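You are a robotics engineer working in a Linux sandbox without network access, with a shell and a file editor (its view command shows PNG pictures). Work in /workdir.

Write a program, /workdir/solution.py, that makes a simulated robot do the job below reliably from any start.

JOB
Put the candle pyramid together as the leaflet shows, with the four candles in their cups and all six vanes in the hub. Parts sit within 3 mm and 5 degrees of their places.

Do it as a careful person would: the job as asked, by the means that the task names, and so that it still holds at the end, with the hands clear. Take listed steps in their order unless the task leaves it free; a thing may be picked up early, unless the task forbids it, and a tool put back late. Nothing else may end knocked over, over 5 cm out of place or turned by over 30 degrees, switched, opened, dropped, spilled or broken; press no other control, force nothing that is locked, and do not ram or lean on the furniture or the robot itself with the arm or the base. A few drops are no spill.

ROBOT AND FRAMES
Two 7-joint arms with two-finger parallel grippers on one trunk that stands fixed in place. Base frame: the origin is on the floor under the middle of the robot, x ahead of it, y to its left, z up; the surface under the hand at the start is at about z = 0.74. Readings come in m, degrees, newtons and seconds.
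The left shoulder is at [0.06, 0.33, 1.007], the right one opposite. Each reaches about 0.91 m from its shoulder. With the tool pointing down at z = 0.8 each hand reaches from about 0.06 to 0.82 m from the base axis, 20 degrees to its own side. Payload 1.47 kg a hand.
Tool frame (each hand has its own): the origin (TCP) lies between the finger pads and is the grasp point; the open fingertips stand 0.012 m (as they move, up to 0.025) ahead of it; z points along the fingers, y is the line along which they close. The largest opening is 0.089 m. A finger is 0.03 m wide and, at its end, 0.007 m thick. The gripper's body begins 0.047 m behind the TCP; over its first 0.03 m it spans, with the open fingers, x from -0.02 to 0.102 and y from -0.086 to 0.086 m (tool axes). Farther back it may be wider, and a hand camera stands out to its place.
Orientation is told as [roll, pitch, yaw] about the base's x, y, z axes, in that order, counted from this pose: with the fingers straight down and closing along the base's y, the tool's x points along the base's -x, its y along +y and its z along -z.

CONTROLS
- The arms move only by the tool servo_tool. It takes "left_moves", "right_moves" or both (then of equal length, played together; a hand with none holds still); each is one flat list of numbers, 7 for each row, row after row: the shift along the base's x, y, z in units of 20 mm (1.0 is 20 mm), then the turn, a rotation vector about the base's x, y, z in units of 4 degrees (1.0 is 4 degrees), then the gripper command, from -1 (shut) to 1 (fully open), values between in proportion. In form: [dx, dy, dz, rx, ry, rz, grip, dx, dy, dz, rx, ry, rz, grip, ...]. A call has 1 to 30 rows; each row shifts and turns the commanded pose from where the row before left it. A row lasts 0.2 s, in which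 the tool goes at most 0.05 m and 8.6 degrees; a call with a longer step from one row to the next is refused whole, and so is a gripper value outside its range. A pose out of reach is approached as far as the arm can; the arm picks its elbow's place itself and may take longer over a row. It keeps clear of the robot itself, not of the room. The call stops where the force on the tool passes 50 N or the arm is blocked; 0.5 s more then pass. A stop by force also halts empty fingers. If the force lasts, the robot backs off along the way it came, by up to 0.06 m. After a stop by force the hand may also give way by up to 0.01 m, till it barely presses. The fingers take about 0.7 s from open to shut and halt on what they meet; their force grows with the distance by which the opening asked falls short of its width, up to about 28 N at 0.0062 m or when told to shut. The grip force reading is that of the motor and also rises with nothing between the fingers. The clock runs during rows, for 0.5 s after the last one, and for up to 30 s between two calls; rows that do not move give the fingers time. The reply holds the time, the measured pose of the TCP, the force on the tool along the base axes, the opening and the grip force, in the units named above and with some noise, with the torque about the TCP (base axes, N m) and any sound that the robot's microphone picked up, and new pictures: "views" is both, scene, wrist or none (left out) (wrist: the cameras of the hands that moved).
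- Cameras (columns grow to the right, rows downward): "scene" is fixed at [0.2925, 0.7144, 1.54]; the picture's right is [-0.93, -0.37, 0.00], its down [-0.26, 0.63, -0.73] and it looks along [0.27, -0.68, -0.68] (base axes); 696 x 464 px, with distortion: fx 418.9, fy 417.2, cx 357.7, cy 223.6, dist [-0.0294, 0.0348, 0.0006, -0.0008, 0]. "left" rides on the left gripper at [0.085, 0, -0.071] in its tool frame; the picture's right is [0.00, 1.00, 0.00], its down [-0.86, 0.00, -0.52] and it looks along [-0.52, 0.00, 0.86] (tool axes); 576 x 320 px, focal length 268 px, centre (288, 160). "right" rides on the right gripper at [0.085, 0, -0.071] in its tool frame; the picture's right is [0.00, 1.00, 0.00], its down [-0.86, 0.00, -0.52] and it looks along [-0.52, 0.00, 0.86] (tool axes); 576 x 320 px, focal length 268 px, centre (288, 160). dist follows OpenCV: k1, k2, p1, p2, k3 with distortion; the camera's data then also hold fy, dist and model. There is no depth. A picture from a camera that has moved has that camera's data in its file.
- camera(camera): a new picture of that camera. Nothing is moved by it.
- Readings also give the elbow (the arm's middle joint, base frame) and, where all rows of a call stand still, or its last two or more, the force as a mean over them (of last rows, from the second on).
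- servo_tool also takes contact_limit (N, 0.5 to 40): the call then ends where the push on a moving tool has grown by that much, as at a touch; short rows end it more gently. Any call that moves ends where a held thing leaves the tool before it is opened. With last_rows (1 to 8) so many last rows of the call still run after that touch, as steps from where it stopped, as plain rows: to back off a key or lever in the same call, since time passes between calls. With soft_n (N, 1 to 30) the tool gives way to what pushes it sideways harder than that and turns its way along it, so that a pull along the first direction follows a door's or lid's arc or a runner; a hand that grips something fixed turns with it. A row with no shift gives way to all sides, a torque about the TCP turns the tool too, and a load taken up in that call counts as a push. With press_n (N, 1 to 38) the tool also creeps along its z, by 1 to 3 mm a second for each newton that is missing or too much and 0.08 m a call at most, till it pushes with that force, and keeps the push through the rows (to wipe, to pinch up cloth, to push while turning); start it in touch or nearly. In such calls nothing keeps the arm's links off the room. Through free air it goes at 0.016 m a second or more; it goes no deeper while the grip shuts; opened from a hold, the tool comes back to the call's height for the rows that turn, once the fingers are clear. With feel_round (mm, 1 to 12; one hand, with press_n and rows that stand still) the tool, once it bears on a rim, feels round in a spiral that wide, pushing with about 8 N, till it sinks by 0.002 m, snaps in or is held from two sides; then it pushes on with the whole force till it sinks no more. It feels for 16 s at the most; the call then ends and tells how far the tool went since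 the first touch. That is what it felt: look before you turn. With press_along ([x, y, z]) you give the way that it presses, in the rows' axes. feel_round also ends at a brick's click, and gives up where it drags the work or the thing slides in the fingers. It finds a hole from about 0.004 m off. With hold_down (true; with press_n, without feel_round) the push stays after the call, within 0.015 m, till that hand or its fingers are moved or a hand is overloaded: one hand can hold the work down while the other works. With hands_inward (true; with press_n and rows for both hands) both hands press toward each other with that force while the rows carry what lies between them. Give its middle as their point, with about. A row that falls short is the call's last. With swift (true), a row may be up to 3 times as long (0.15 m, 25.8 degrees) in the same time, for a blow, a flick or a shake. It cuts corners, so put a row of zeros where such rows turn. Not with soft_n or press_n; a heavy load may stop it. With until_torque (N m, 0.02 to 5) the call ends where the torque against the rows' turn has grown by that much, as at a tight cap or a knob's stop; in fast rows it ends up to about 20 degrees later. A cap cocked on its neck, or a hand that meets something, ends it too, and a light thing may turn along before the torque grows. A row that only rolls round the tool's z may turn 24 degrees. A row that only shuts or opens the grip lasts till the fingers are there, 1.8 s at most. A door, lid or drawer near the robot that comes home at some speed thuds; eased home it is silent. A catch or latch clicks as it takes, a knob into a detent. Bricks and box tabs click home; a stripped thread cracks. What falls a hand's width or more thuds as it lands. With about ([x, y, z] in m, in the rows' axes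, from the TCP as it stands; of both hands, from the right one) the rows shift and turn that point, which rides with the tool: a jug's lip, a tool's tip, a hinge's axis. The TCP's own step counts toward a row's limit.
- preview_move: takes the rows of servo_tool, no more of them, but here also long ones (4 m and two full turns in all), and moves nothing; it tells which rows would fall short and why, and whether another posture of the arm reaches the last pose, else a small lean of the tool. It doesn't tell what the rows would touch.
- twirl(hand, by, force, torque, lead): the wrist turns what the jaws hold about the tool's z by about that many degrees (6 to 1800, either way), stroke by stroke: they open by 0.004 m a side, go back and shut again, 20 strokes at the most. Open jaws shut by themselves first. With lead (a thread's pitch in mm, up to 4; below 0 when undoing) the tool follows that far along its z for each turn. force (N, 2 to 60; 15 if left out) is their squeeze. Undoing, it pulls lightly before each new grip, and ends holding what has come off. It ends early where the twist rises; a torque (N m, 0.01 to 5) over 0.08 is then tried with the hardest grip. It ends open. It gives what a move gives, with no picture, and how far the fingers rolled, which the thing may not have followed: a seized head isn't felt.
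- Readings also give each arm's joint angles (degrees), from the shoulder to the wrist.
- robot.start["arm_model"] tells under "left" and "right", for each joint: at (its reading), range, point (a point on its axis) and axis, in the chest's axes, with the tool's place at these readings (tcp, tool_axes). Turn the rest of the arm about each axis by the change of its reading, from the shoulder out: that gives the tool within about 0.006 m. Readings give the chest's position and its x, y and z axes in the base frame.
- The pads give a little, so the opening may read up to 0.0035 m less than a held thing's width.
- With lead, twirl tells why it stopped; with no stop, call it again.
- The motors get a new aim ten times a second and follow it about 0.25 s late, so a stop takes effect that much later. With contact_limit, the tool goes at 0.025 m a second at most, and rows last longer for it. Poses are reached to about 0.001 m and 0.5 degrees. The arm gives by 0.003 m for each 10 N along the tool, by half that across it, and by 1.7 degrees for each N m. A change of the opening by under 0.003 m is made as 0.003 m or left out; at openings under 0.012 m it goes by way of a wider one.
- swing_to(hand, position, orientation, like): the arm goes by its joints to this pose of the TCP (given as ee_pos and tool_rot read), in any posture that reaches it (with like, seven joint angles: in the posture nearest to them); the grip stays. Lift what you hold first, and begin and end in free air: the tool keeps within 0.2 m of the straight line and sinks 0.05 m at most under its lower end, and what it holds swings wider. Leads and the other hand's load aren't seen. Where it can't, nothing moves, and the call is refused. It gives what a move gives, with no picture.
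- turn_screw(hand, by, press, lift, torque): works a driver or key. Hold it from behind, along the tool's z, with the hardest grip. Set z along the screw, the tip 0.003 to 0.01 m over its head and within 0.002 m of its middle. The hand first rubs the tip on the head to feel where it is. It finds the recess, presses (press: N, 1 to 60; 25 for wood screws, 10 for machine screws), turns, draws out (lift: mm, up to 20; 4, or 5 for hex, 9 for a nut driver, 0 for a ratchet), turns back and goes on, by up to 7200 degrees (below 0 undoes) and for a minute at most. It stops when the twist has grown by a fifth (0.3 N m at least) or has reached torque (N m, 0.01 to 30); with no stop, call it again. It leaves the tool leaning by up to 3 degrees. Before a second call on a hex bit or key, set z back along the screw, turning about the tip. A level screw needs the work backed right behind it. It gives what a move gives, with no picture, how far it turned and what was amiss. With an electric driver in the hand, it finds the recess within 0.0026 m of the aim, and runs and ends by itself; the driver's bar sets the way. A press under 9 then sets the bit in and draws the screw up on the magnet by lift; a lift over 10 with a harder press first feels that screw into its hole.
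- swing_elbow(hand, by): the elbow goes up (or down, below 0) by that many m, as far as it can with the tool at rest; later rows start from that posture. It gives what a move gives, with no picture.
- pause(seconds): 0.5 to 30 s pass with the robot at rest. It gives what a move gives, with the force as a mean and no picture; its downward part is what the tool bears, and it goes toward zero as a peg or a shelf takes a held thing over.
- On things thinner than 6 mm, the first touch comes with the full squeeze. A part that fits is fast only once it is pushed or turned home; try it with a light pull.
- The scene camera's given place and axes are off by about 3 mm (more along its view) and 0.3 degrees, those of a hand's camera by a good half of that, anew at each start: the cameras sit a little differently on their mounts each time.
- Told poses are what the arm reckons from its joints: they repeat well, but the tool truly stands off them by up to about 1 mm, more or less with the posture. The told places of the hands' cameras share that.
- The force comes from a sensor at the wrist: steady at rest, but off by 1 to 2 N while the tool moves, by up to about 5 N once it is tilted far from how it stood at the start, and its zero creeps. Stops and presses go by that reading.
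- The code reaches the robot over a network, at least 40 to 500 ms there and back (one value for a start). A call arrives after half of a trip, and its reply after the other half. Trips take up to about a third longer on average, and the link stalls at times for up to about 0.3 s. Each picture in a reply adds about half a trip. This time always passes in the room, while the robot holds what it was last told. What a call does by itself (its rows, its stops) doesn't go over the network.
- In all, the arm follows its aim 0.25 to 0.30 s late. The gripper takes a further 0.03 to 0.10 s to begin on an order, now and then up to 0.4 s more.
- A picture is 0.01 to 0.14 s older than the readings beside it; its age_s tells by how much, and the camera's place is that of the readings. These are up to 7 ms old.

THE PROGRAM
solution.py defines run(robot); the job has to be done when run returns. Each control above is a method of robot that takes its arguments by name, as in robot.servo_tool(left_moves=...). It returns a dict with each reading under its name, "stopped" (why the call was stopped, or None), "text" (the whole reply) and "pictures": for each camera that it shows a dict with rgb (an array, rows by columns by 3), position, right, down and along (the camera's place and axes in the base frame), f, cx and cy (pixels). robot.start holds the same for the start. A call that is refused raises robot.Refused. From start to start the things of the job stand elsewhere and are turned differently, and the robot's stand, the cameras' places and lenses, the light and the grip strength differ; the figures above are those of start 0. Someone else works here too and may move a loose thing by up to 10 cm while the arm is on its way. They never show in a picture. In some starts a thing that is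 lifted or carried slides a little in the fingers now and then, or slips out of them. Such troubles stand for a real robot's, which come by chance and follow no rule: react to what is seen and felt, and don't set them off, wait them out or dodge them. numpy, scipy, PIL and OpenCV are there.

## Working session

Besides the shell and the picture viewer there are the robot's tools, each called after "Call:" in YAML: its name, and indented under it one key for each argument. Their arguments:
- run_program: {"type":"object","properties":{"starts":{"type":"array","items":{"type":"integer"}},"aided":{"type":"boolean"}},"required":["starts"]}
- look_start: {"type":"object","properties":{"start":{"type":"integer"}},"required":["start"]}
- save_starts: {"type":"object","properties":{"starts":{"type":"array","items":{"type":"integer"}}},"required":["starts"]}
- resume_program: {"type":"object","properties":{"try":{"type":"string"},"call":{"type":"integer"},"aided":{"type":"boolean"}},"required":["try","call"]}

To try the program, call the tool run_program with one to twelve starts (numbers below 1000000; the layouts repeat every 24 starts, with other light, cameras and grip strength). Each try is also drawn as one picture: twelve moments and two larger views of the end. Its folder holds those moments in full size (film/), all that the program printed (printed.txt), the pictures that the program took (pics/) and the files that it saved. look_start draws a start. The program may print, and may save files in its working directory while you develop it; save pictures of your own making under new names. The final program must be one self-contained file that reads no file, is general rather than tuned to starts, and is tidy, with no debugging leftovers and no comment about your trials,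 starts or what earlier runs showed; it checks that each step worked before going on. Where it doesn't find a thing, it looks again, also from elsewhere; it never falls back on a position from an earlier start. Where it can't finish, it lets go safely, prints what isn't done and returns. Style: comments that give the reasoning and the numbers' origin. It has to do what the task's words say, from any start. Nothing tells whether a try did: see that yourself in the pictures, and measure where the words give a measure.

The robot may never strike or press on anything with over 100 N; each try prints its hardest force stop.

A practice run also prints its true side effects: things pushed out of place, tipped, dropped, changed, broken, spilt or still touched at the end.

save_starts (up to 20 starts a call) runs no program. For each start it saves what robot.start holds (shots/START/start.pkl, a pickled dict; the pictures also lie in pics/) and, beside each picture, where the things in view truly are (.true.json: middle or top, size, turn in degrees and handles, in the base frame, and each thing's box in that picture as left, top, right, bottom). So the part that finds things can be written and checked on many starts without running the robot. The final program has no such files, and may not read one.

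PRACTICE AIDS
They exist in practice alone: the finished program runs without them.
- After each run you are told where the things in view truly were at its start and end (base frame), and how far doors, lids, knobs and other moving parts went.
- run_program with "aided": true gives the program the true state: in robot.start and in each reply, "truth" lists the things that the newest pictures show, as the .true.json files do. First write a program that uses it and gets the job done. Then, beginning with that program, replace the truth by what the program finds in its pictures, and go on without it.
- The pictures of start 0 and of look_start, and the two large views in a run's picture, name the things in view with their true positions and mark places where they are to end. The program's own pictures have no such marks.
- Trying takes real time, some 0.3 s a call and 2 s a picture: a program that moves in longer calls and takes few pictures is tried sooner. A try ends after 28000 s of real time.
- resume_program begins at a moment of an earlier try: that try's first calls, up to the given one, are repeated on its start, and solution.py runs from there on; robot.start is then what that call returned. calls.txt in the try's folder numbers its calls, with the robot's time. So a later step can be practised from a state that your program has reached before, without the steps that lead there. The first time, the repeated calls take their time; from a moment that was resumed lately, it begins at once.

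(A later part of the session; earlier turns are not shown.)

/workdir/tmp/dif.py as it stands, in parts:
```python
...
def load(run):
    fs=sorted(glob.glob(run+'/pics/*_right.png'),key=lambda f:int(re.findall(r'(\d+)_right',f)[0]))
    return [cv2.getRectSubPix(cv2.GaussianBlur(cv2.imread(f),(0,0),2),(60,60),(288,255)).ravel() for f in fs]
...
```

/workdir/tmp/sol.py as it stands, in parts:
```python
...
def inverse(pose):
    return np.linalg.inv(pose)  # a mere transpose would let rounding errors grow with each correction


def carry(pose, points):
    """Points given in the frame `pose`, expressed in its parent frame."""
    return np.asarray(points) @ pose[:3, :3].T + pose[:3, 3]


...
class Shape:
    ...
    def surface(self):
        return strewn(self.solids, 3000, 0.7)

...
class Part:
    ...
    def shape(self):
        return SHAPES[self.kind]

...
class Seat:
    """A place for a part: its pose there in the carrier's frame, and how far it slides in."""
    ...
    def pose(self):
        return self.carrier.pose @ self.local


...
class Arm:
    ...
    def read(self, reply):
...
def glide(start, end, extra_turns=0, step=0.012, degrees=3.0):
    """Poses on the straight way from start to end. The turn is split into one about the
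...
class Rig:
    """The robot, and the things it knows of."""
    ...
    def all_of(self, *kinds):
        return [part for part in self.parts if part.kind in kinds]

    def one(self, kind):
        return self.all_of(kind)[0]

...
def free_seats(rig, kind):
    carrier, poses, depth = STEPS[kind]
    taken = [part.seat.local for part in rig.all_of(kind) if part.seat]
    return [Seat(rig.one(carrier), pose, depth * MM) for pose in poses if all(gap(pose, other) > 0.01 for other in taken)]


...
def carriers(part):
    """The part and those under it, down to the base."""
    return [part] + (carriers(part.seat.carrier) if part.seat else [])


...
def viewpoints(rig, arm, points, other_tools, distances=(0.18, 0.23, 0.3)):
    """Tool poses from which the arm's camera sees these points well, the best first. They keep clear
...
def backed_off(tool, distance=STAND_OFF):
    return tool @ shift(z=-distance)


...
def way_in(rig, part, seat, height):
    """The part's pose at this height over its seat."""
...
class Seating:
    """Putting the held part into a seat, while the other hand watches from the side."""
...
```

Call:
run_program:
  starts: [8016,8017]
  aided: true

```text
start 8016: the program ran to its end; ended at 429 s after 256 calls; force stops 0; side effects: none; picture: runs/056_start8016/film.png
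truly, at the start (base frame, m): pyramid base middle [0.532, -0.1, 0.764], turned -97.0 degrees; turntable middle [0.677, -0.291, 0.854], turned -89.0 degrees; wooden fir tree middle [0.518, -0.291, 0.777], turned 148.0 degrees; pillar middle [0.725, -0.403, 0.825], turned -65.0 degrees; pillar middle [0.746, -0.448, 0.825], turned -65.0 degrees; bridge bar middle [0.418, 0.136, 0.747], turned 54.0 degrees; candle middle [0.517, -0.398, 0.781], turned -89.0 degrees; candle middle [0.563, -0.398, 0.781], turned -89.0 degrees; candle middle [0.518, -0.444, 0.781], turned -89.0 degrees; candle middle [0.564, -0.444, 0.781], turned -89.0 degrees; vane hub middle [0.567, 0.102, 0.765], turned -98.0 degrees; vane middle [0.676, 0.446, 0.753], turned -10.0 degrees; vane middle [0.561, 0.2, 0.753], turned -171.0 degrees; vane middle [0.723, 0.221, 0.763], turned 0.0 degrees; vane middle [0.723, 0.169, 0.763], turned 0.0 degrees; vane middle [0.488, 0.361, 0.753], turned -148.0 degrees
truly, at the end (base frame, m): pyramid base middle [0.532, -0.1, 0.764], turned -97.0 degrees; turntable middle [0.532, -0.1, 0.872], turned -68.0 degrees; wooden fir tree middle [0.532, -0.1, 0.855], turned 166.0 degrees; pillar middle [0.543, -0.022, 0.844], turned -52.0 degrees; pillar middle [0.523, -0.177, 0.844], turned -36.0 degrees; bridge bar middle [0.532, -0.1, 0.914], turned 83.0 degrees; candle middle [0.517, -0.398, 0.781], turned -89.0 degrees; candle middle [0.563, -0.398, 0.781], turned -89.0 degrees; candle middle [0.518, -0.444, 0.781], turned -89.0 degrees; candle middle [0.564, -0.444, 0.781], turned -89.0 degrees; vane hub middle [0.567, 0.102, 0.765], turned -98.0 degrees; vane middle [0.676, 0.446, 0.753], turned -10.0 degrees; vane middle [0.561, 0.2, 0.753], turned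 -171.0 degrees; vane middle [0.723, 0.221, 0.763], turned 0.0 degrees; vane middle [0.723, 0.169, 0.763], turned 0.0 degrees; vane middle [0.488, 0.361, 0.753], turned -148.0 degrees
Not done; still to be put in: 4 x candle, 1 x hub, 6 x vane.

start 8017: the program ran to its end; ended at 394 s after 254 calls; force stops 0; side effects: none; picture: runs/056_start8017/film.png
truly, at the start (base frame, m): pyramid base middle [0.547, -0.118, 0.764], turned -88.0 degrees; turntable middle [0.82, -0.184, 0.848], turned 140.0 degrees; wooden fir tree middle [0.315, -0.231, 0.777], turned -101.0 degrees; pillar middle [0.731, -0.456, 0.825], turned -87.0 degrees; pillar middle [0.733, -0.506, 0.825], turned -87.0 degrees; bridge bar middle [0.354, 0.234, 0.747], turned -50.0 degrees; candle middle [0.497, -0.4, 0.781], turned -97.0 degrees; candle middle [0.542, -0.405, 0.781], turned -97.0 degrees; candle middle [0.491, -0.446, 0.781], turned -97.0 degrees; candle middle [0.537, -0.451, 0.781], turned -97.0 degrees; vane hub middle [0.587, 0.126, 0.765], turned -96.0 degrees; vane middle [0.723, 0.325, 0.763], turned 0.0 degrees; vane middle [0.518, 0.234, 0.753], turned -6.0 degrees; vane middle [0.723, 0.221, 0.763], turned 0.0 degrees; vane middle [0.415, 0.059, 0.754], turned -158.0 degrees; vane middle [0.723, 0.117, 0.763], turned 0.0 degrees
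truly, at the end (base frame, m): pyramid base middle [0.547, -0.118, 0.764], turned -88.0 degrees; turntable middle [0.547, -0.118, 0.872], turned -136.0 degrees; wooden fir tree middle [0.547, -0.118, 0.855], turned 39.0 degrees; pillar middle [0.55, -0.196, 0.844], turned 48.0 degrees; pillar middle [0.544, -0.04, 0.844], turned -134.0 degrees; bridge bar middle [0.547, -0.118, 0.914], turned -88.0 degrees; candle middle [0.497, -0.4, 0.781], turned -97.0 degrees; candle middle [0.542, -0.405, 0.781], turned -97.0 degrees; candle middle [0.491, -0.446, 0.781], turned -97.0 degrees; candle middle [0.537, -0.451, 0.781], turned -97.0 degrees; vane hub middle [0.587, 0.126, 0.765], turned -96.0 degrees; vane middle [0.723, 0.325, 0.763], turned 0.0 degrees; vane middle [0.518, 0.234, 0.753], turned -6.0 degrees; vane middle [0.723, 0.221, 0.763], turned 0.0 degrees; vane middle [0.415, 0.059, 0.754], turned -158.0 degrees; vane middle [0.723, 0.117, 0.763], turned 0.0 degrees
Not done; still to be put in: 4 x candle, 1 x hub, 6 x vane.
```

```bash
cd /workdir && for r in runs/056_*; do echo == $r; ls $r | grep -v "fit\|state" | tr '\n' ' '; grep "VIEWP\|CHECKPOINT" $r/log.txt | cut -c1-210; done
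```

```text
== runs/056_start8016
calls.txt film film.png log.txt pics printed.txt solution.py CHECKPOINT 1 seated 0 t 4.1 cpu 0 rss 87
CHECKPOINT 2 seated 0 t 124.0 cpu 44 rss 204
   VIEWPOINTS 30 (0.18, 0.23, 0.3) turntable
CHECKPOINT 3 seated 1 t 167.9 cpu 46 rss 204
   VIEWPOINTS 69 (0.18, 0.23, 0.3) tree
CHECKPOINT 4 seated 2 t 236.6 cpu 49 rss 204
   VIEWPOINTS 40 (0.18, 0.23, 0.3) pillar
CHECKPOINT 5 seated 3 t 291.8 cpu 53 rss 204
   VIEWPOINTS 23 (0.18, 0.23, 0.3) pillar
CHECKPOINT 6 seated 4 t 349.8 cpu 55 rss 204
   VIEWPOINTS 102 (0.18, 0.23, 0.3) bar
CHECKPOINT 7 seated 5 t 412.9 cpu 59 rss 204
== runs/056_start8017
calls.txt film film.png log.txt pics printed.txt solution.py CHECKPOINT 1 seated 0 t 3.0 cpu 0 rss 88
CHECKPOINT 2 seated 0 t 52.2 cpu 18 rss 195
   VIEWPOINTS 65 (0.18, 0.23, 0.3) turntable
CHECKPOINT 3 seated 1 t 123.8 cpu 20 rss 195
   VIEWPOINTS 24 (0.18, 0.23, 0.3) tree
CHECKPOINT 4 seated 2 t 188.3 cpu 23 rss 195
   VIEWPOINTS 25 (0.18, 0.23, 0.3) pillar
CHECKPOINT 5 seated 3 t 254.9 cpu 27 rss 195
   VIEWPOINTS 40 (0.18, 0.23, 0.3) pillar
CHECKPOINT 6 seated 4 t 321.1 cpu 34 rss 195
   VIEWPOINTS 49 (0.18, 0.23, 0.3) bar
CHECKPOINT 7 seated 5 t 378.5 cpu 37 rss 195
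```

```bash
cd /workdir && cat > solution.py <<'E'
import pickle
def run(robot):
    s=robot.start
    pickle.dump({k:v for k,v in s.items() if k!='pictures'},open('start.pkl','wb'))
    print([(k,s[k]) for k in s if any(w in k for w in ('ee_pos','tool_rot','elbow','width'))], 'arm_model' in s)
E
sed -n 100,118p runs/056_start8016/calls.txt | tr '\n' ';'; grep -n "^def seat_costs" -A28 src/f_plan.py; grep -n "^def go_to_seat" -A20 src/h_work.py
```

```text
100 173.7 s servo_tool;101 174.3 s preview_move;102 174.4 s preview_move;103 181.1 s servo_tool;104 181.3 s preview_move;105 184.5 s servo_tool;106 184.6 s camera;107 186.2 s pause;108 188.1 s servo_tool;109 191.1 s servo_tool;110 192.8 s servo_tool;111 195.2 s servo_tool;112 196.7 s pause;113 197.2 s preview_move;114 201.4 s servo_tool;115 202.0 s preview_move;116 202.1 s preview_move;117 208.8 s servo_tool;118 208.9 s preview_move;178:def seat_costs(rig, arm, part, seats, choices):
179-    """Costs by grip, seat and spin."""
180-    poses = np.concatenate([seat.pose @ spins(part.kind) for seat in seats])
181-    prices = station_costs(rig, arm, part, poses, choices, seats[0].depth + HOVER, releasing=True)
182-    return prices.reshape(len(choices), len(seats), -1)
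183-
184-
185-def ranked(prices):
186-    """The indices of the finite prices, the cheapest first."""
187-    order = np.argsort(prices, axis=None, kind="stable")[:np.isfinite(prices).sum()]
188-    return list(zip(*np.unravel_index(order, prices.shape)))
189-
190-
191-def hands_apart(first, second):
192-    """The spare room between two open hands on one part, the second also on its way in."""
193-    a, b = hand_spheres(round(first.opening, 3)), hand_spheres(round(second.opening, 3))
194-    need = (a[:, 3] + a[:, 4])[:, None] + b[:, 3] + b[:, 4]
195-    return min((cdist(carry(first.tool @ shift(z=-out), a[:, :3]), carry(second.tool @ shift(z=-back), b[:, :3]))
196-                - need).min() for out, back in ((0, 0), (0, 0.025), (0.025, 0)))
197-
198-
199-def meetings(rig, part, giver, first, second):
200-    """Poses of the part at which one hand can pass it to the other, the best first. They are low, and
201-    away from the pyramid and the mat's near edge, so that a part that slips does no harm and stays in reach."""
202-    taker, base = rig.other(giver), rig.one("base").pose[:2, 3]
203-    spots = np.array(list(itertools.product((0.3, 0.38, 0.46, 0.54), np.arange(-0.24, 0.25, 0.08), (0.92, 1.0, 1.1))))
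204-    spots = spots[np.linalg.norm(spots[:, :2] - base, axis=1) > 0.17]
205-    turns = Rotation.random(300, random_state=0).as_matrix()
206-    poses = np.tile(np.eye(4), (len(spots) * len(turns), 1, 1))
161:def go_to_seat(rig, arm):
162-    """Bring the held part over the handiest free seat."""
163-    part, seats = arm.held, free_seats(rig, arm.held.kind)
164-    # Of a part that is the same upside down, the end away from the hand is called its foot.
165-    ends = arm.hold @ symmetries(part.kind)[::len(spins(part.kind))]
166-    arm.hold = max(ends, key=lambda hold: np.linalg.norm(hold[:3, 3]))
167-    part.pose = arm.tool @ arm.hold
168-    prices = seat_costs(rig, arm, part, seats, [arm.grip_now])[0]
169-    for s, t in ranked(prices)[:6]:
170-        seat = replace(seats[s], local=seats[s].local @ spins(part.kind)[t])
171-        hovering = way_in(rig, part, seat, seat.depth + HOVER)
172-        if rig.try_travel(arm, hovering @ inverse(arm.hold), then=seat.pose @ inverse(arm.hold)):
173-            return seat
174-    raise Trouble(f"found no way to a seat for the {part.kind}")
175-
176-
177-class Seating:
178-    """Putting the held part into a seat, while the other hand watches from the side."""
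179-    # Beside the seat's carriers, these seated parts show where it is, or must be there for it.
180-    LANDMARKS = {"bar": ("turntable", "pillar"), "vane": ("vane",)}
181-
```

Call:
resume_program:
  try: "055_start8016"
  call: 114

```text
start 8016: the program ran to its end; ended at 203 s after 0 calls; force stops 0; side effects: pyramid tree is still touched; picture: runs/057_start8016/film.png
truly, at the start (base frame, m): pyramid base middle [0.532, -0.1, 0.764], turned -97.0 degrees; turntable middle [0.677, -0.291, 0.854], turned -89.0 degrees; wooden fir tree middle [0.518, -0.291, 0.777], turned 148.0 degrees; pillar middle [0.725, -0.403, 0.825], turned -65.0 degrees; pillar middle [0.746, -0.448, 0.825], turned -65.0 degrees; bridge bar middle [0.418, 0.136, 0.747], turned 54.0 degrees; candle middle [0.517, -0.398, 0.781], turned -89.0 degrees; candle middle [0.563, -0.398, 0.781], turned -89.0 degrees; candle middle [0.518, -0.444, 0.781], turned -89.0 degrees; candle middle [0.564, -0.444, 0.781], turned -89.0 degrees; vane hub middle [0.567, 0.102, 0.765], turned -98.0 degrees; vane middle [0.676, 0.446, 0.753], turned -10.0 degrees; vane middle [0.561, 0.2, 0.753], turned -171.0 degrees; vane middle [0.723, 0.221, 0.763], turned 0.0 degrees; vane middle [0.723, 0.169, 0.763], turned 0.0 degrees; vane middle [0.488, 0.361, 0.753], turned -148.0 degrees
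truly, at the end (base frame, m): pyramid base middle [0.532, -0.1, 0.764], turned -97.0 degrees; turntable middle [0.532, -0.1, 0.873], turned -68.0 degrees; wooden fir tree middle [0.53, -0.1, 1.044], turned 14.0 degrees; pillar middle [0.725, -0.403, 0.825], turned -65.0 degrees; pillar middle [0.746, -0.448, 0.825], turned -65.0 degrees; bridge bar middle [0.418, 0.136, 0.747], turned 54.0 degrees; candle middle [0.517, -0.398, 0.781], turned -89.0 degrees; candle middle [0.563, -0.398, 0.781], turned -89.0 degrees; candle middle [0.518, -0.444, 0.781], turned -89.0 degrees; candle middle [0.564, -0.444, 0.781], turned -89.0 degrees; vane hub middle [0.567, 0.102, 0.765], turned -98.0 degrees; vane middle [0.676, 0.446, 0.753], turned -10.0 degrees; vane middle [0.561, 0.2, 0.753], turned -171.0 degrees; vane middle [0.723, 0.221, 0.763], turned 0.0 degrees; vane middle [0.723, 0.169, 0.763], turned 0.0 degrees; vane middle [0.488, 0.361, 0.753], turned -148.0 degrees
[('left_ee_pos', [0.3093, 0.53, 1.0976]), ('left_tool_rot', [0.1, -0.2, -140.0]), ('left_gripper_width', 0.0889), ('left_elbow', [-0.047, 0.307, 1.2841]), ('right_ee_pos', [0.528, -0.0954, 1.0714]), ('right_tool_rot', [0.6, -44.9, -68.2]), ('right_gripper_width', 0.0315), ('right_elbow', [0.1649, -0.2369, 1.269])] True
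```

Call:
resume_program:
  try: "055_start8017"
  call: 225

```text
start 8017: the program ran to its end; ended at 347 s after 0 calls; force stops 0; side effects: pyramid bridge is still touched; picture: runs/058_start8017/film.png
truly, at the start (base frame, m): pyramid base middle [0.547, -0.118, 0.764], turned -88.0 degrees; turntable middle [0.82, -0.184, 0.848], turned 140.0 degrees; wooden fir tree middle [0.315, -0.231, 0.777], turned -101.0 degrees; pillar middle [0.731, -0.456, 0.825], turned -87.0 degrees; pillar middle [0.733, -0.506, 0.825], turned -87.0 degrees; bridge bar middle [0.354, 0.234, 0.747], turned -50.0 degrees; candle middle [0.497, -0.4, 0.781], turned -97.0 degrees; candle middle [0.542, -0.405, 0.781], turned -97.0 degrees; candle middle [0.491, -0.446, 0.781], turned -97.0 degrees; candle middle [0.537, -0.451, 0.781], turned -97.0 degrees; vane hub middle [0.587, 0.126, 0.765], turned -96.0 degrees; vane middle [0.723, 0.325, 0.763], turned 0.0 degrees; vane middle [0.518, 0.234, 0.753], turned -6.0 degrees; vane middle [0.723, 0.221, 0.763], turned 0.0 degrees; vane middle [0.415, 0.059, 0.754], turned -158.0 degrees; vane middle [0.723, 0.117, 0.763], turned 0.0 degrees
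truly, at the end (base frame, m): pyramid base middle [0.547, -0.118, 0.764], turned -88.0 degrees; turntable middle [0.547, -0.118, 0.872], turned 154.0 degrees; wooden fir tree middle [0.548, -0.118, 0.855], turned 38.0 degrees; pillar middle [0.55, -0.196, 0.844], turned 48.0 degrees; pillar middle [0.544, -0.04, 0.845], turned -134.0 degrees; bridge bar middle [0.547, -0.118, 1.015], turned 92.0 degrees; candle middle [0.497, -0.4, 0.781], turned -97.0 degrees; candle middle [0.542, -0.405, 0.781], turned -97.0 degrees; candle middle [0.491, -0.446, 0.781], turned -97.0 degrees; candle middle [0.537, -0.451, 0.781], turned -97.0 degrees; vane hub middle [0.587, 0.126, 0.765], turned -96.0 degrees; vane middle [0.723, 0.325, 0.763], turned 0.0 degrees; vane middle [0.518, 0.234, 0.753], turned -6.0 degrees; vane middle [0.723, 0.221, 0.763], turned 0.0 degrees; vane middle [0.415, 0.059, 0.754], turned -158.0 degrees; vane middle [0.723, 0.117, 0.763], turned 0.0 degrees
[('left_ee_pos', [0.3094, 0.5299, 1.0965]), ('left_tool_rot', [-0.1, 0.0, -139.9]), ('left_gripper_width', 0.0889), ('left_elbow', [-0.051, 0.3111, 1.283]), ('right_ee_pos', [0.5445, -0.0716, 1.0381]), ('right_tool_rot', [0.3, -15.1, -88.0]), ('right_gripper_width', 0.0242), ('right_elbow', [0.2139, -0.278, 1.256])] True
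```

```bash
cd /workdir && python3 build.py && cat > tmp/nv.py <<'E'
import sys,pickle,types,numpy as np,os
sys.path.insert(0,'/workdir/tmp'); os.chdir('/workdir/tmp')
import sol as S
S.dbg=lambda *a: print(*a)
for st,state,kind in (('057_start8016','056_start8016/state3.pkl','tree'),('058_start8017','056_start8017/state6.pkl','bar')):
    start=pickle.load(open(f'../runs/{st}/start.pkl','rb')); d=pickle.load(open('../runs/'+state,'rb'))
    rig=S.Rig(types.SimpleNamespace(start=start))
    rig.parts=[S.Part(k,p) for k,p,_ in d['parts']]
    for p,(_,_,s) in zip(rig.parts,d['parts']):
        if s: p.seat=S.Seat(rig.parts[s[0]],s[1],s[2])
    arm,w=rig.arms; part=rig.one(kind); seat=S.free_seats(rig,kind)[0]
    part.pose=S.way_in(rig,part,seat,seat.depth+S.HOVER); arm.held=part; arm.hold=S.inverse(arm.tool)@part.pose
    home=seat.pose@S.inverse(arm.hold)
    stations=[arm.tool,*S.glide(arm.tool,home,step=0.02),*S.glide(home,S.backed_off(home),step=0.025)]
    marks=S.carriers(seat.carrier)+[p for p in rig.all_of(*S.Seating.LANDMARKS.get(kind,())) if p.seat]
    edges=np.vstack([S.carry(p.pose,np.vstack([p.shape.points,p.shape.surface[0][:200]])) for p in [part]+marks])
    pts=edges[np.argsort(np.linalg.norm(edges-S.carry(seat.pose,(0,0,seat.depth+0.01)),axis=1))[:240:2]]
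    for dist in ((0.18,0.23,0.3),(0.38,),(0.46,),(0.54,)):
        v=S.viewpoints(rig,w,pts,stations,dist)
        if len(v): print('   best eye',((v[0]@S.CAMERA)[:3,3]-pts.mean(0)).round(2),'closing',arm.tool[:3,1].round(2))
E
python3 tmp/nv.py; for f in runs/04[2-6]_*/log.txt runs/03[1-6]_*/log.txt; do python3 - $f <<'E'
import sys,re
L=open(sys.argv[1]).read().split('\n')
n=0;kinds=[]
for i,l in enumerate(L):
    m=re.match(r'    fit \d+ views \[(\d+)\] ',l)
    if m:
        ks=[]
        for x in L[i+1:i+25]:
            if ' sup ' in x: ks.append(x.split()[0])
            else: break
        if 'base' in ks[1:] and ks[0]!='base' and len(ks)<12: kinds.append(ks[0])
if kinds: print(sys.argv[1],kinds)
E
done 2>/dev/null | head
```

```text
   VIEWPOINTS none [133, 2, 1, 1, 1, 0] [528.0, -95.4, 1071.4, 77.8, 115.5, -31.7] 0.0315
   VIEWPOINTS 2 (0.38,) tree
   best eye [0.09 0.35 0.1 ] closing [0.93 0.38 0.01]
   VIEWPOINTS 7 (0.46,) tree
   best eye [-0.43  0.12  0.12] closing [0.93 0.38 0.01]
   VIEWPOINTS 14 (0.54,) tree
   best eye [-0.52  0.    0.14] closing [0.93 0.38 0.01]
   VIEWPOINTS none [119, 1, 1, 1, 0] [544.5, -71.6, 1038.1, 116.8, 121.1, -15.2] 0.0242
   VIEWPOINTS 11 (0.38,) bar
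   best eye [-0.35  0.1   0.1 ] closing [1.   0.04 0.01]
   VIEWPOINTS 12 (0.46,) bar
   best eye [-0.43  0.12  0.12] closing [1.   0.04 0.01]
   VIEWPOINTS 16 (0.54,) bar
   best eye [-0.5   0.14  0.14] closing [1.   0.04 0.01]
```

```bash
cd /workdir && grep -v "#D" src/f_plan.py | sed -n 140,372p; grep -n "^class Trouble" -A3 src/*.py
```

```text
    for pose in tips:
        across = between_pads(pose, 0)[:, 1]
        corners = list(itertools.product((-0.015, 0.015), (across.min() - 0.013, across.max() + 0.013), [0]))
        pose = shift(z=max(0, TABLE + 0.0012 - carry(pose, corners)[:, 2].min())) @ pose
        inner, outer = between_pads(pose, 0.0015), between_pads(pose, -0.0015)
        if len(inner) < 20:
            continue
        low, high = inner[:, 1].min(), inner[:, 1].max()
        sides = inner[inner[:, 1] < low + 0.001][:, ::2], inner[inner[:, 1] > high - 0.001][:, ::2]
        askew = cdist(*sides).min() / (high - low + 0.002)
        if askew < 0.3 and np.ptp(outer[:, 1]) - 0.003 < high - low < 0.06:
            width = np.ceil((high - low) / 0.003) * 0.003  # few sizes, so that many are checked at once
            tool = inverse(part.pose) @ pose @ shift(y=(low + high) / 2, z=-fingertip(width))
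            price = 2 + 5 * askew + 4 / np.sqrt(min(map(len, sides)))
            found.append(Grip(tool, width, width + 0.011, None, price, rough=True))
    return [grip for grip in found if grip.clears(part.shape)]


def station_costs(rig, arm, part, poses, choices, lift, releasing=False):
    """What it costs to take or leave the part at each pose (columns) with each grip (rows),
    coming straight along the fingers and lifting straight up, the other arm at rest."""
    prices = np.zeros((len(choices), len(poses)))
    tools = poses[None] @ np.array([grip.tool for grip in choices]).reshape(-1, 1, 4, 4)
    shut = np.array([grip.width for grip in choices])
    wide = np.array([grip.release if releasing else grip.opening for grip in choices])
    stages = [(tools, wide), (tools, shut)]
    stages += [(tools @ shift(z=-STAND_OFF * share), wide) for share in (1, 0.6, 0.3)]
    stages += [(shift(z=lift * share) @ tools, shut) for share in (1, 0.6, 0.3)]
    for stage, openings in stages:
        for opening in set(openings):
            open_ones = np.isfinite(prices) & (openings == opening)[:, None]
            if open_ones.any():
                price = rig.cost(arm, stage[open_ones], opening, ignore=[part],
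                                 other_tool=(rig.other(arm).rest, FULL_OPENING))
                prices[open_ones] = np.maximum(prices[open_ones], price)
    return prices + 3 * rig.times_failed(arm, tools)


def seat_costs(rig, arm, part, seats, choices):
    """Costs by grip, seat and spin."""
    poses = np.concatenate([seat.pose @ spins(part.kind) for seat in seats])
    prices = station_costs(rig, arm, part, poses, choices, seats[0].depth + HOVER, releasing=True)
    return prices.reshape(len(choices), len(seats), -1)


def ranked(prices):
    """The indices of the finite prices, the cheapest first."""
    order = np.argsort(prices, axis=None, kind="stable")[:np.isfinite(prices).sum()]
    return list(zip(*np.unravel_index(order, prices.shape)))


def hands_apart(first, second):
    """The spare room between two open hands on one part, the second also on its way in."""
    a, b = hand_spheres(round(first.opening, 3)), hand_spheres(round(second.opening, 3))
    need = (a[:, 3] + a[:, 4])[:, None] + b[:, 3] + b[:, 4]
    return min((cdist(carry(first.tool @ shift(z=-out), a[:, :3]), carry(second.tool @ shift(z=-back), b[:, :3]))
                - need).min() for out, back in ((0, 0), (0, 0.025), (0.025, 0)))


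def meetings(rig, part, giver, first, second):
    """Poses of the part at which one hand can pass it to the other, the best first. They are low, and
    away from the pyramid and the mat's near edge, so that a part that slips does no harm and stays in reach."""
    taker, base = rig.other(giver), rig.one("base").pose[:2, 3]
    spots = np.array(list(itertools.product((0.3, 0.38, 0.46, 0.54), np.arange(-0.24, 0.25, 0.08), (0.92, 1.0, 1.1))))
    spots = spots[np.linalg.norm(spots[:, :2] - base, axis=1) > 0.17]
    turns = Rotation.random(300, random_state=0).as_matrix()
    poses = np.tile(np.eye(4), (len(spots) * len(turns), 1, 1))
    poses[:, :3, 3], poses[:, :3, :3] = np.repeat(spots, len(turns), axis=0), np.tile(turns, (len(spots), 1, 1))
    poses = poses @ frame(-part.shape.middle)
    pairs = ((giver, first), (taker, second))
    for arm, grip in pairs:  # the fingers point down or level, never back at their own shoulder
        along = (poses @ grip.tool)[:, :3, 2]
        poses = poses[(along[:, 2] < 0.1) & (along[:, 1] * arm.side < 0.3) & (along[:, 0] > -0.4)]
    from_edge = (poses @ frame(part.shape.middle))[:, 0, 3] - rig.mat[0][0]
    prices = 4 * (poses[:, 2, 3] - 0.9 + np.maximum(0.18 - from_edge, 0))
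    for arm, grip in pairs:
        for back in (0, STAND_OFF):
            strain = arm.posture(poses @ grip.tool @ shift(z=-back)).strain
            prices += np.where(strain < 0.85, strain ** 2, np.inf)
    wanted = min(0.015, hands_apart(first, second) - 0.001)
    for (index,) in ranked(prices)[:100]:
        pose = poses[index]
        if all(rig.room(arm, np.array([pose @ grip.tool, pose @ grip.tool @ shift(z=-STAND_OFF)]), grip.opening,
                        ignore=[part], other_tool=(pose @ theirs.tool, theirs.opening)).min() > wanted
               for (arm, grip), (_, theirs) in (pairs, pairs[::-1])):
            yield pose


def mat_poses(rig, part, grip):
    """Poses in which the part would lie firmly on a free spot of the mat, away from its
    edges. Of those that look the same, the one is taken that has the hand uppermost."""
    rests = [min(rest @ symmetries(part.kind), key=lambda pose: (pose @ grip.tool)[2, 2]) for rest in FIRM.get(part.kind, [FLAT])]
    poses = np.array([shift(x, y, TABLE) @ turn("z", angle) @ frame(-carry(rest, part.shape.middle) * (1, 1, 0)) @ rest
                      for x in np.arange(max(0.32, rig.mat[0][0] + 0.08), 0.7, 0.07) for y in np.arange(-0.4, 0.41, 0.08)
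                      for rest in rests for angle in range(0, 360, 30)])
    points = np.array([carry(pose, part_spheres(part.kind)) for pose in poses])
    spare = np.full(points.shape[:2], np.inf)
    for other in rig.parts:
        if other is not part:
            local = carry(inverse(other.pose), points.reshape(-1, 3))
            spare = np.minimum(spare, other.shape.distance(local, np.full(len(local), 0.03)).reshape(spare.shape))
    return poses[spare.min(axis=1) > 0.025]


@dataclass
class Plan:
    price: float
    part: Part
    arm: Arm
    grip: Grip
    second: Grip = None  # the other hand's grip, if the part is passed on
    stop: np.ndarray = None  # its pose on the mat, if it is first laid down somewhere handier


class Planner:
    """Ways to bring a part to one of the free seats for its kind."""
    PASSING, LAYING_DOWN = 2.5, 4.0  # the prices of these detours

    def __init__(self, rig, part, seats):
        """Without seats, every grip that a part can be seated with is taken to work."""
        self.rig, self.kind = rig, part.kind
        finals = [grip for grip in grips(part.kind) if grip.release]
        self.placing = {arm: dict(zip(finals, seat_costs(rig, arm, part, seats, finals).min(axis=(1, 2))
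                                      if seats else np.zeros(len(finals)))) for arm in rig.arms}

    def takes(self, part, pose, rough=False):
        """(price, arm, grip, turn) for each way of taking the part up from this pose, the best first."""
        choices, turns = (rough_grips(self.rig, part), [np.eye(4)]) if rough else (grips(self.kind), symmetries(self.kind))
        found = []
        for arm in self.rig.arms:
            prices = station_costs(self.rig, arm, part, pose @ turns, choices, LIFT)
            found += [(prices[g, t] + choices[g].price, arm, choices[g], turns[t]) for g, t in ranked(prices)]
        return sorted(found, key=lambda take: take[0])

    def direct(self, part, takes):
        return [Plan(price + self.placing[arm].get(grip, np.inf), part, arm, grip.spun(spin))
                for price, arm, grip, spin in takes]

    def passed(self, part, takes, under):
        """The best plan with a handover that costs less than `under`, in a list."""
        options = []
        for price, arm, grip, spin in takes[:60]:
            seconds = sorted(((cost + second.price, second) for second, cost in self.placing[self.rig.other(arm)].items()),
                             key=lambda pair: pair[0])
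            options += [Plan(price + cost + self.PASSING, part, arm, grip.spun(spin), second.spun(other_spin))
                        for cost, second in seconds[:12] if price + cost + self.PASSING < under
                        for other_spin in spins(self.kind)[::1 + len(spins(self.kind)) // 8]]
        roomy = (plan for plan in sorted(options, key=lambda plan: plan.price)[:3000]
                 if hands_apart(plan.grip, plan.second) > 0.003)
        workable = (plan for plan in itertools.islice(roomy, 25)
                    if next(meetings(self.rig, part, plan.arm, plan.grip, plan.second), None) is not None)
        return list(itertools.islice(workable, 1))

    def from_pose(self, part, pose, under=np.inf):
        """The takes at this pose, and the plans that need no stop on the mat."""
        takes = self.takes(part, pose)
        found = self.direct(part, takes)
        return takes, found + self.passed(part, takes, min([under] + [plan.price for plan in found]))

    def stops(self, part, takes):
        """(arm, grip, poses on the mat, their prices) for a sample of these takes.
        A grip that would have the hand under the part on every spot is left out."""
        for price, arm, grip, spin in takes[:150:min(6, 1 + len(takes) // 6)]:
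            grip = grip.spun(spin)
            poses = mat_poses(self.rig, part, grip)
            putting = station_costs(self.rig, arm, part, shift(z=0.002) @ poses, [grip], LIFT)[0]
            if np.isfinite(putting).any():
                yield arm, grip, poses, putting + price + self.LAYING_DOWN

    def laid_down(self, part, takes, under):
        """A plan with a stop on the mat that costs less than `under`, in a list."""
        random, found = np.random.default_rng(len(self.rig.failures)), []
        for arm, grip, poses, putting in itertools.islice(self.stops(part, takes), 3):
            # The easiest spots are much alike, so chance spreads the ones that are tried.
            for (index,) in ranked(putting + random.uniform(0, 3, len(poses)))[:12]:
                if putting[index] < under:
                    onward = self.from_pose(part, poses[index], under - putting[index])[1]
                    total = putting[index] + min((plan.price for plan in onward), default=np.inf)
                    if total < under:
                        under, found = total, [Plan(total, part, arm, grip, stop=poses[index])]
        return found

    def plans(self, parts):
        """The best few plans for any of these parts. Detours are looked at when nothing is easy."""
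        found, takes = [], {}

        def cheapest():
            return min((plan.price for plan in found), default=np.inf)

        for part in parts:
            takes[part], more = self.from_pose(part, part.pose, cheapest())
            found += more
        for part in parts:
            if cheapest() > 7:
                rough = self.takes(part, part.pose, rough=True)
                ways = sorted(takes[part] + rough, key=lambda take: take[0])
                found += self.passed(part, rough, cheapest())
                found += self.laid_down(part, ways, cheapest())
        return sorted((plan for plan in found if plan.price < np.inf), key=lambda plan: plan.price)[:12]


def early_move(rig, part):
    """A plan that lays a part somewhere handier, if the finished pyramid would stand in its way."""
    planner, pyramid = Planner(rig, part, []), Part("pyramid", rig.one("base").pose)

    def ways():
        found = planner.takes(part, part.pose)
        if not found or found[0][0] > 5:
            found = sorted(found + planner.takes(part, part.pose, rough=True), key=lambda take: take[0])
        return found

    now = ways()
    rig.parts.append(pyramid)
    later = ways()
    hindered = now and (not later or later[0][0] > now[0][0] + 3)
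    found = planner.laid_down(part, now, np.inf) if hindered else []
    rig.parts.remove(pyramid)
    return found
src/e_motion.py:17:class Trouble(Exception):
src/e_motion.py-18-    """A step didn't work out; the caller tries it another way or gives up."""
src/e_motion.py-19-
src/e_motion.py-20-
```

```bash
cd /workdir && grep -v "#D" src/h_work.py | sed -n 56,158p; grep -v "#D" src/e_motion.py | sed -n 120,232p
```

```text
    return support


def pick(rig, arm, part, grip):
    """Close on a part and lift it. If it jams and brings its holder along, both are put back."""
    in_holder, before = over_mat(part) > 0.003, rig.load_on(arm)
    close_on(rig, arm, part, grip)
    rig.straight(arm, shift(z=LIFT) @ arm.tool, 0.008)
    weight = rig.load_on(arm) - before
    # The rack weighs 2.2 N, the turntable and the hub 0.8 N, the other parts less; the reading is good to 0.5 N.
    if in_holder and weight > (1.2 if part.kind == "vane" else 1.8):
        rig.feel(arm, steps_along(-UP * LIFT, 0.002))
        let_go(rig, arm, grip.opening)
        raise Trouble(f"the {part.kind} has jammed in its holder")


def approach(rig, plan):
    """Bring the hand to where it can go straight in for the plan's grip, if there is a free way."""
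    rig.park(rig.other(plan.arm))
    tool = plan.part.pose @ plan.grip.tool
    return rig.try_travel(plan.arm, backed_off(tool), plan.grip.opening, then=tool)


def take_up(rig, parts, plans_for):
    """Pick one of these parts up, by the first of `plans_for(parts)` that has a free way. A close
    picture is taken first; where it shows the part lying otherwise, the plans are made anew."""
    views, part = [], None
    for _ in range(5):
        plans = plans_for(parts)
        if not plans:
            break
        plan = next((plan for plan in plans if approach(rig, plan)), None)
        if not plan:
            continue  # those that had no way now cost more, so others come up
        views = [rig.snap(plan.arm)] + (views if plan.part is part else [])
        arm, part, grip = plan.arm, plan.part, plan.grip
        rig.failures.append((arm, part.pose @ grip.tool))  # until it has proved good
        if not borne_out(rig, views, part, refit(rig, views, [part], reach=8)[part]):
            raise Trouble(f"the {part.kind} isn't where it was seen")
        settle(part)
        for rise in (0, MM):
            raised = replace(grip, tool=inverse(part.pose) @ shift(z=rise) @ part.pose @ grip.tool)
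            if np.isfinite(station_costs(rig, arm, part, part.pose[None], [raised], LIFT)[0, 0]):
                pick(rig, arm, part, raised)
                return plan
    raise Trouble(f"found no way to take up the {parts[0].kind}")


def pass_on(rig, giver, second):
    """Hand the held part to the other hand, which takes it with the grip `second`."""
    part, taker = giver.held, rig.other(giver)
    for pose in itertools.islice(meetings(rig, part, giver, giver.grip_now, second), 8):
        giving, taking = pose @ giver.grip_now.tool, pose @ second.tool
        rig.park(taker)
        if rig.try_travel(giver, giving, then=backed_off(giving)) \
                and rig.try_travel(taker, backed_off(taking), second.opening, then=taking):
            break
    else:
        raise Trouble(f"found no place to hand the {part.kind} over")
    check_hold(rig, giver, [rig.snap(taker), rig.snap(giver)])
    if hands_apart(giver.grip_now, second) < 0:
        raise Trouble(f"the {part.kind} has slid too far to be handed over")
    close_on(rig, taker, part, second)
    let_go(rig, giver, giver.grip.opening)
    return taker


def lay_down(rig, arm, poses):
    """Put the held part down at the handiest of these poses."""
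    part, grip = arm.held, arm.grip_now
    # With the fingertips right down at the mat, the part is let go from a little higher.
    for above in (0.002, 0.006, 0.015):
        prices = station_costs(rig, arm, part, shift(z=above) @ poses, [grip], LIFT)[0]
        for (index,) in ranked(prices)[:5]:
            if rig.try_travel(arm, shift(z=LIFT) @ poses[index] @ grip.tool, then=poses[index] @ grip.tool):
                rig.feel(arm, steps_along(-UP * (LIFT - 0.008), 0.003)) or rig.feel(arm, steps_along(-UP * 0.009, MM))
                rig.straight(arm, shift(z=MM) @ arm.tool)
                part.pose = poses[index]
                let_go(rig, arm, grip.opening)
                views = [rig.snap(arm)]
                if not borne_out(rig, views, part, refit(rig, views, [part], reach=8)[part]):
                    raise Trouble(f"the {part.kind} has rolled over where it was laid down")
                return settle(part)
    raise Trouble(f"found no place to lay the {part.kind} down")


def way_in(rig, part, seat, height):
    """The part's pose at this height over its seat."""
    pose = seat.pose @ shift(z=height)
    if part.kind == "bar":
        # Until the bar is on, the shaft may lean. The bar goes over its top
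        # where it is, and sets it upright before it comes to the tenons.
        shaft = rig.one("turntable").pose
        crossing = carry(shaft, (0, 0, pose[2, 3] - shaft[2, 3]))
        pose[:2, 3] += (crossing - pose[:3, 3])[:2] * np.clip((height - 0.025) / 0.03, 0, 1)
    return pose


def sits(part, seat):
    """The task's 3 mm and 5 degrees."""
    return gap(part.pose, seat.pose) < 0.003 and tilt(inverse(seat.pose) @ part.pose) < 5


    vertical and a tip, so that what is upright at both ends stays upright."""
    x, y, z, w = Rotation.from_matrix(end[:3, :3] @ start[:3, :3].T).as_quat(canonical=True)
    about_vertical = np.degrees(2 * np.arctan2(z, w))
    tip = as_step(turn("z", -about_vertical) @ frame(axes=end[:3, :3] @ start[:3, :3].T))[3:]
    about_vertical += 360 * extra_turns
    count = int(max(gap(start, end) / step, np.hypot(about_vertical, np.degrees(np.linalg.norm(tip))) / degrees)) + 1
    shares = np.arange(1, count + 1)[:, None] / count
    poses = np.tile(np.eye(4), (count, 1, 1))
    poses[:, :3, 3] = start[:3, 3] + shares * (end[:3, 3] - start[:3, 3])
    turns = Rotation.from_rotvec(shares * UP * about_vertical, degrees=True) * Rotation.from_rotvec(shares * tip)
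    poses[:, :3, :3] = turns.as_matrix() @ start[:3, :3]
    return poses


def paced(poses, speed):
    """One pose for each row of a move along these poses, at up to `speed` (m a row), easing in and out."""
    poses = np.array(poses)
    turns = Rotation.from_matrix(poses[:, :3, :3])
    moves = np.c_[np.diff(poses[:, :3, 3], axis=0) / speed,
                  (turns[1:] * turns[:-1].inv()).as_rotvec(degrees=True) / 7]  # a row may turn 8.6 degrees
    steps = np.linalg.norm(moves.reshape(-1, 2, 3), axis=2).max(axis=1)
    # The arm cuts corners, so a right angle is given one more row on either side.
    corners = np.r_[0, angle_between(moves[1:], moves[:-1]) / 90 * (np.minimum(steps[1:], steps[:-1]) > 0.01), 0]
    progress = np.r_[0, np.cumsum(steps + corners[1:] + corners[:-1] + 1e-6)]
    count = int(np.ceil(progress[-1])) + 2
    pace = np.minimum(np.minimum(np.arange(count) + 1, count - np.arange(count) - 0.5) / 2.2, 1)
    marks = np.minimum(np.cumsum(pace) / pace.sum(), 1) * progress[-1]
    return [frame([np.interp(mark, progress, poses[:, k, 3]) for k in range(3)], axes)
            for mark, axes in zip(marks, Slerp(progress, turns)(marks).as_matrix())] + [poses[-1]]


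class Router:
    """Ways through free air for one arm, from where it is to a goal. A way is a list of poses."""

    def __init__(self, rig, arm, goal, opening):
        self.arm, self.ends = arm, np.array([arm.tool, goal])
        self.room = functools.partial(rig.room, arm, opening=opening, loaded=bool(arm.held))
        self.random = np.random.default_rng(len(rig.failures))
        # Near its ends a way may be as tight or as stretched as they are themselves.
        self.strain_allowed = max(1.0, arm.posture(self.ends).strain.max() + 0.03)
        self.end_room = np.minimum(self.room(self.ends), 0.012) - 0.002

    def free_count(self, poses):
        """How many of these poses the arm can go through, one after the other."""
        along = self.arm.posture(poses)
        easy = (along.strain < self.strain_allowed) & (np.abs(np.diff(along.roll, prepend=along.roll[0])) < 40)
        poses = poses[:np.cumprod(easy).sum()]
        from_ends = cdist(poses[:, :3, 3], self.ends[:, :3, 3])
        wanted = np.minimum((self.end_room + 0.15 * np.maximum(from_ends - 0.02, 0)).min(axis=1), 0.02)
        return np.cumprod(self.room(poses) >= wanted).sum() if len(poses) else 0

    def direct(self, a, b):
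        """The straight way after a up to b if it is free, turning whichever way round the wrist can."""
        for way in (np.concatenate([[a], glide(a, b, extra_turns)]) for extra_turns in (0, 1, -1)):
            if self.arm.posture(way).strain.max() < self.strain_allowed and self.free_count(way) == len(way):
                return list(way[1:])
        return None

    def random_aim(self):
        """A pose somewhere between the ends and the resting place, tilted as one of the ends is."""
        places = np.vstack([self.ends[:, :3, 3], self.arm.rest[:3, 3]])
        aim = turn("z", self.random.normal(0, self.random.choice((5, 30, 120)))) @ self.random.choice(self.ends)
        aim[:3, 3] = self.random.uniform(places.min(axis=0) - (0.05, 0.15, 0), places.max(axis=0) + (0.1, 0.15, 0.2))
        return aim

    def shortened(self, way):
        """The way with its detours cut off."""
        for skip in np.unique(np.linspace(1, len(way) - 1, 12).astype(int))[::-1] if len(way) > 2 else []:
            cut = self.direct(way[0], way[skip]) if skip > 1 else way[1:2]
            if cut:
                return way[:1] + cut[:-1] + self.shortened(way[skip:])
        return way

    def search(self, a, b):
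        """Grow free ways from both poses towards random aims, until a straight one joins two of them."""
        def nearest(ways, pose):
            differences = (np.array([way[-1] for way in ways]) - pose) * (0.08, 0.08, 0.08, 1)
            return ways[np.argmin(np.sum(differences ** 2, axis=(1, 2)))]

        trees = [[a]], [[b]]
        for side in (0, 1) * 200:
            aim = self.random_aim()
            way = nearest(trees[side], aim)
            onward = glide(way[-1], aim)[:20]
            count = self.free_count(np.concatenate([way[-1:], onward])) - 2
            trees[side].extend(way + list(onward[:steps]) for steps in range(count, 0, -3))
            if count > 0:
                way = way + list(onward[:count])
                back = nearest(trees[1 - side], way[-1])[::-1]
                joint = self.direct(way[-1], back[0])
                if joint:
                    way = self.shortened(self.shortened(way + joint + back[1:])[::-1])
                    return way if side else way[::-1]
        return None

    def ways(self):
        """The shortest way, then some that lead past an easy pose in front of the shoulder."""
        def between(a, b):
            return self.direct(a, b) or self.search(a, b)

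        way = between(*self.ends)
        if way:
            yield way
        for x, y, z in ((0.38, 0, 0.15), (0.36, -0.15, 0.22), (0.32, 0.15, 0.2)):
            via = frame(self.arm.shoulder + (x, y * self.arm.side, z)) @ TOOL_DOWN
            first = self.free_count(via[None]) and between(self.ends[0], via)
            second = first and between(via, self.ends[1])
            if second:
                yield first + second


class Rig:
    """The robot, and the things it knows of."""
```

```bash
cd /workdir && python3 - <<'E'
import pickle,glob,numpy as np,cv2
out=[]
for f in sorted(glob.glob('shots/*/start.pkl'))[:24]:
    s=pickle.load(open(f,'rb')); p=s['pictures']['scene']
    R=np.array([p['right'],p['down'],p['along']]); 
    def px(P):
        l=R@(np.array(P)-p['position']); return int(p['cx']+p['f']*l[0]/l[2]),int(p['cy']+p['f']*l[1]/l[2])
    u=px((-0.1,0,0.74))
    if 0<u[0]<690 and 0<u[1]<460 and len(out)<2:
        im=p['rgb'][...,::-1].copy(); print(f,np.round(p['position'],2))
        for x in (-0.2,-0.1,0,0.1,0.2):
            cv2.circle(im,px((x,0,0.74)),3,(0,255,255),-1); cv2.putText(im,str(x),px((x,0,0.74)),0,0.4,(0,255,255))
        out.append(im)
print(len(out))
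if out: cv2.imwrite('tmp/v.png',np.hstack(out))
E
grep -n -i "trunk\|mast\|pole" src/*.py | head
```

```text
shots/0/start.pkl [0.29 0.71 1.54]
shots/1/start.pkl [-0.18 -0.85  2.28]
2
```

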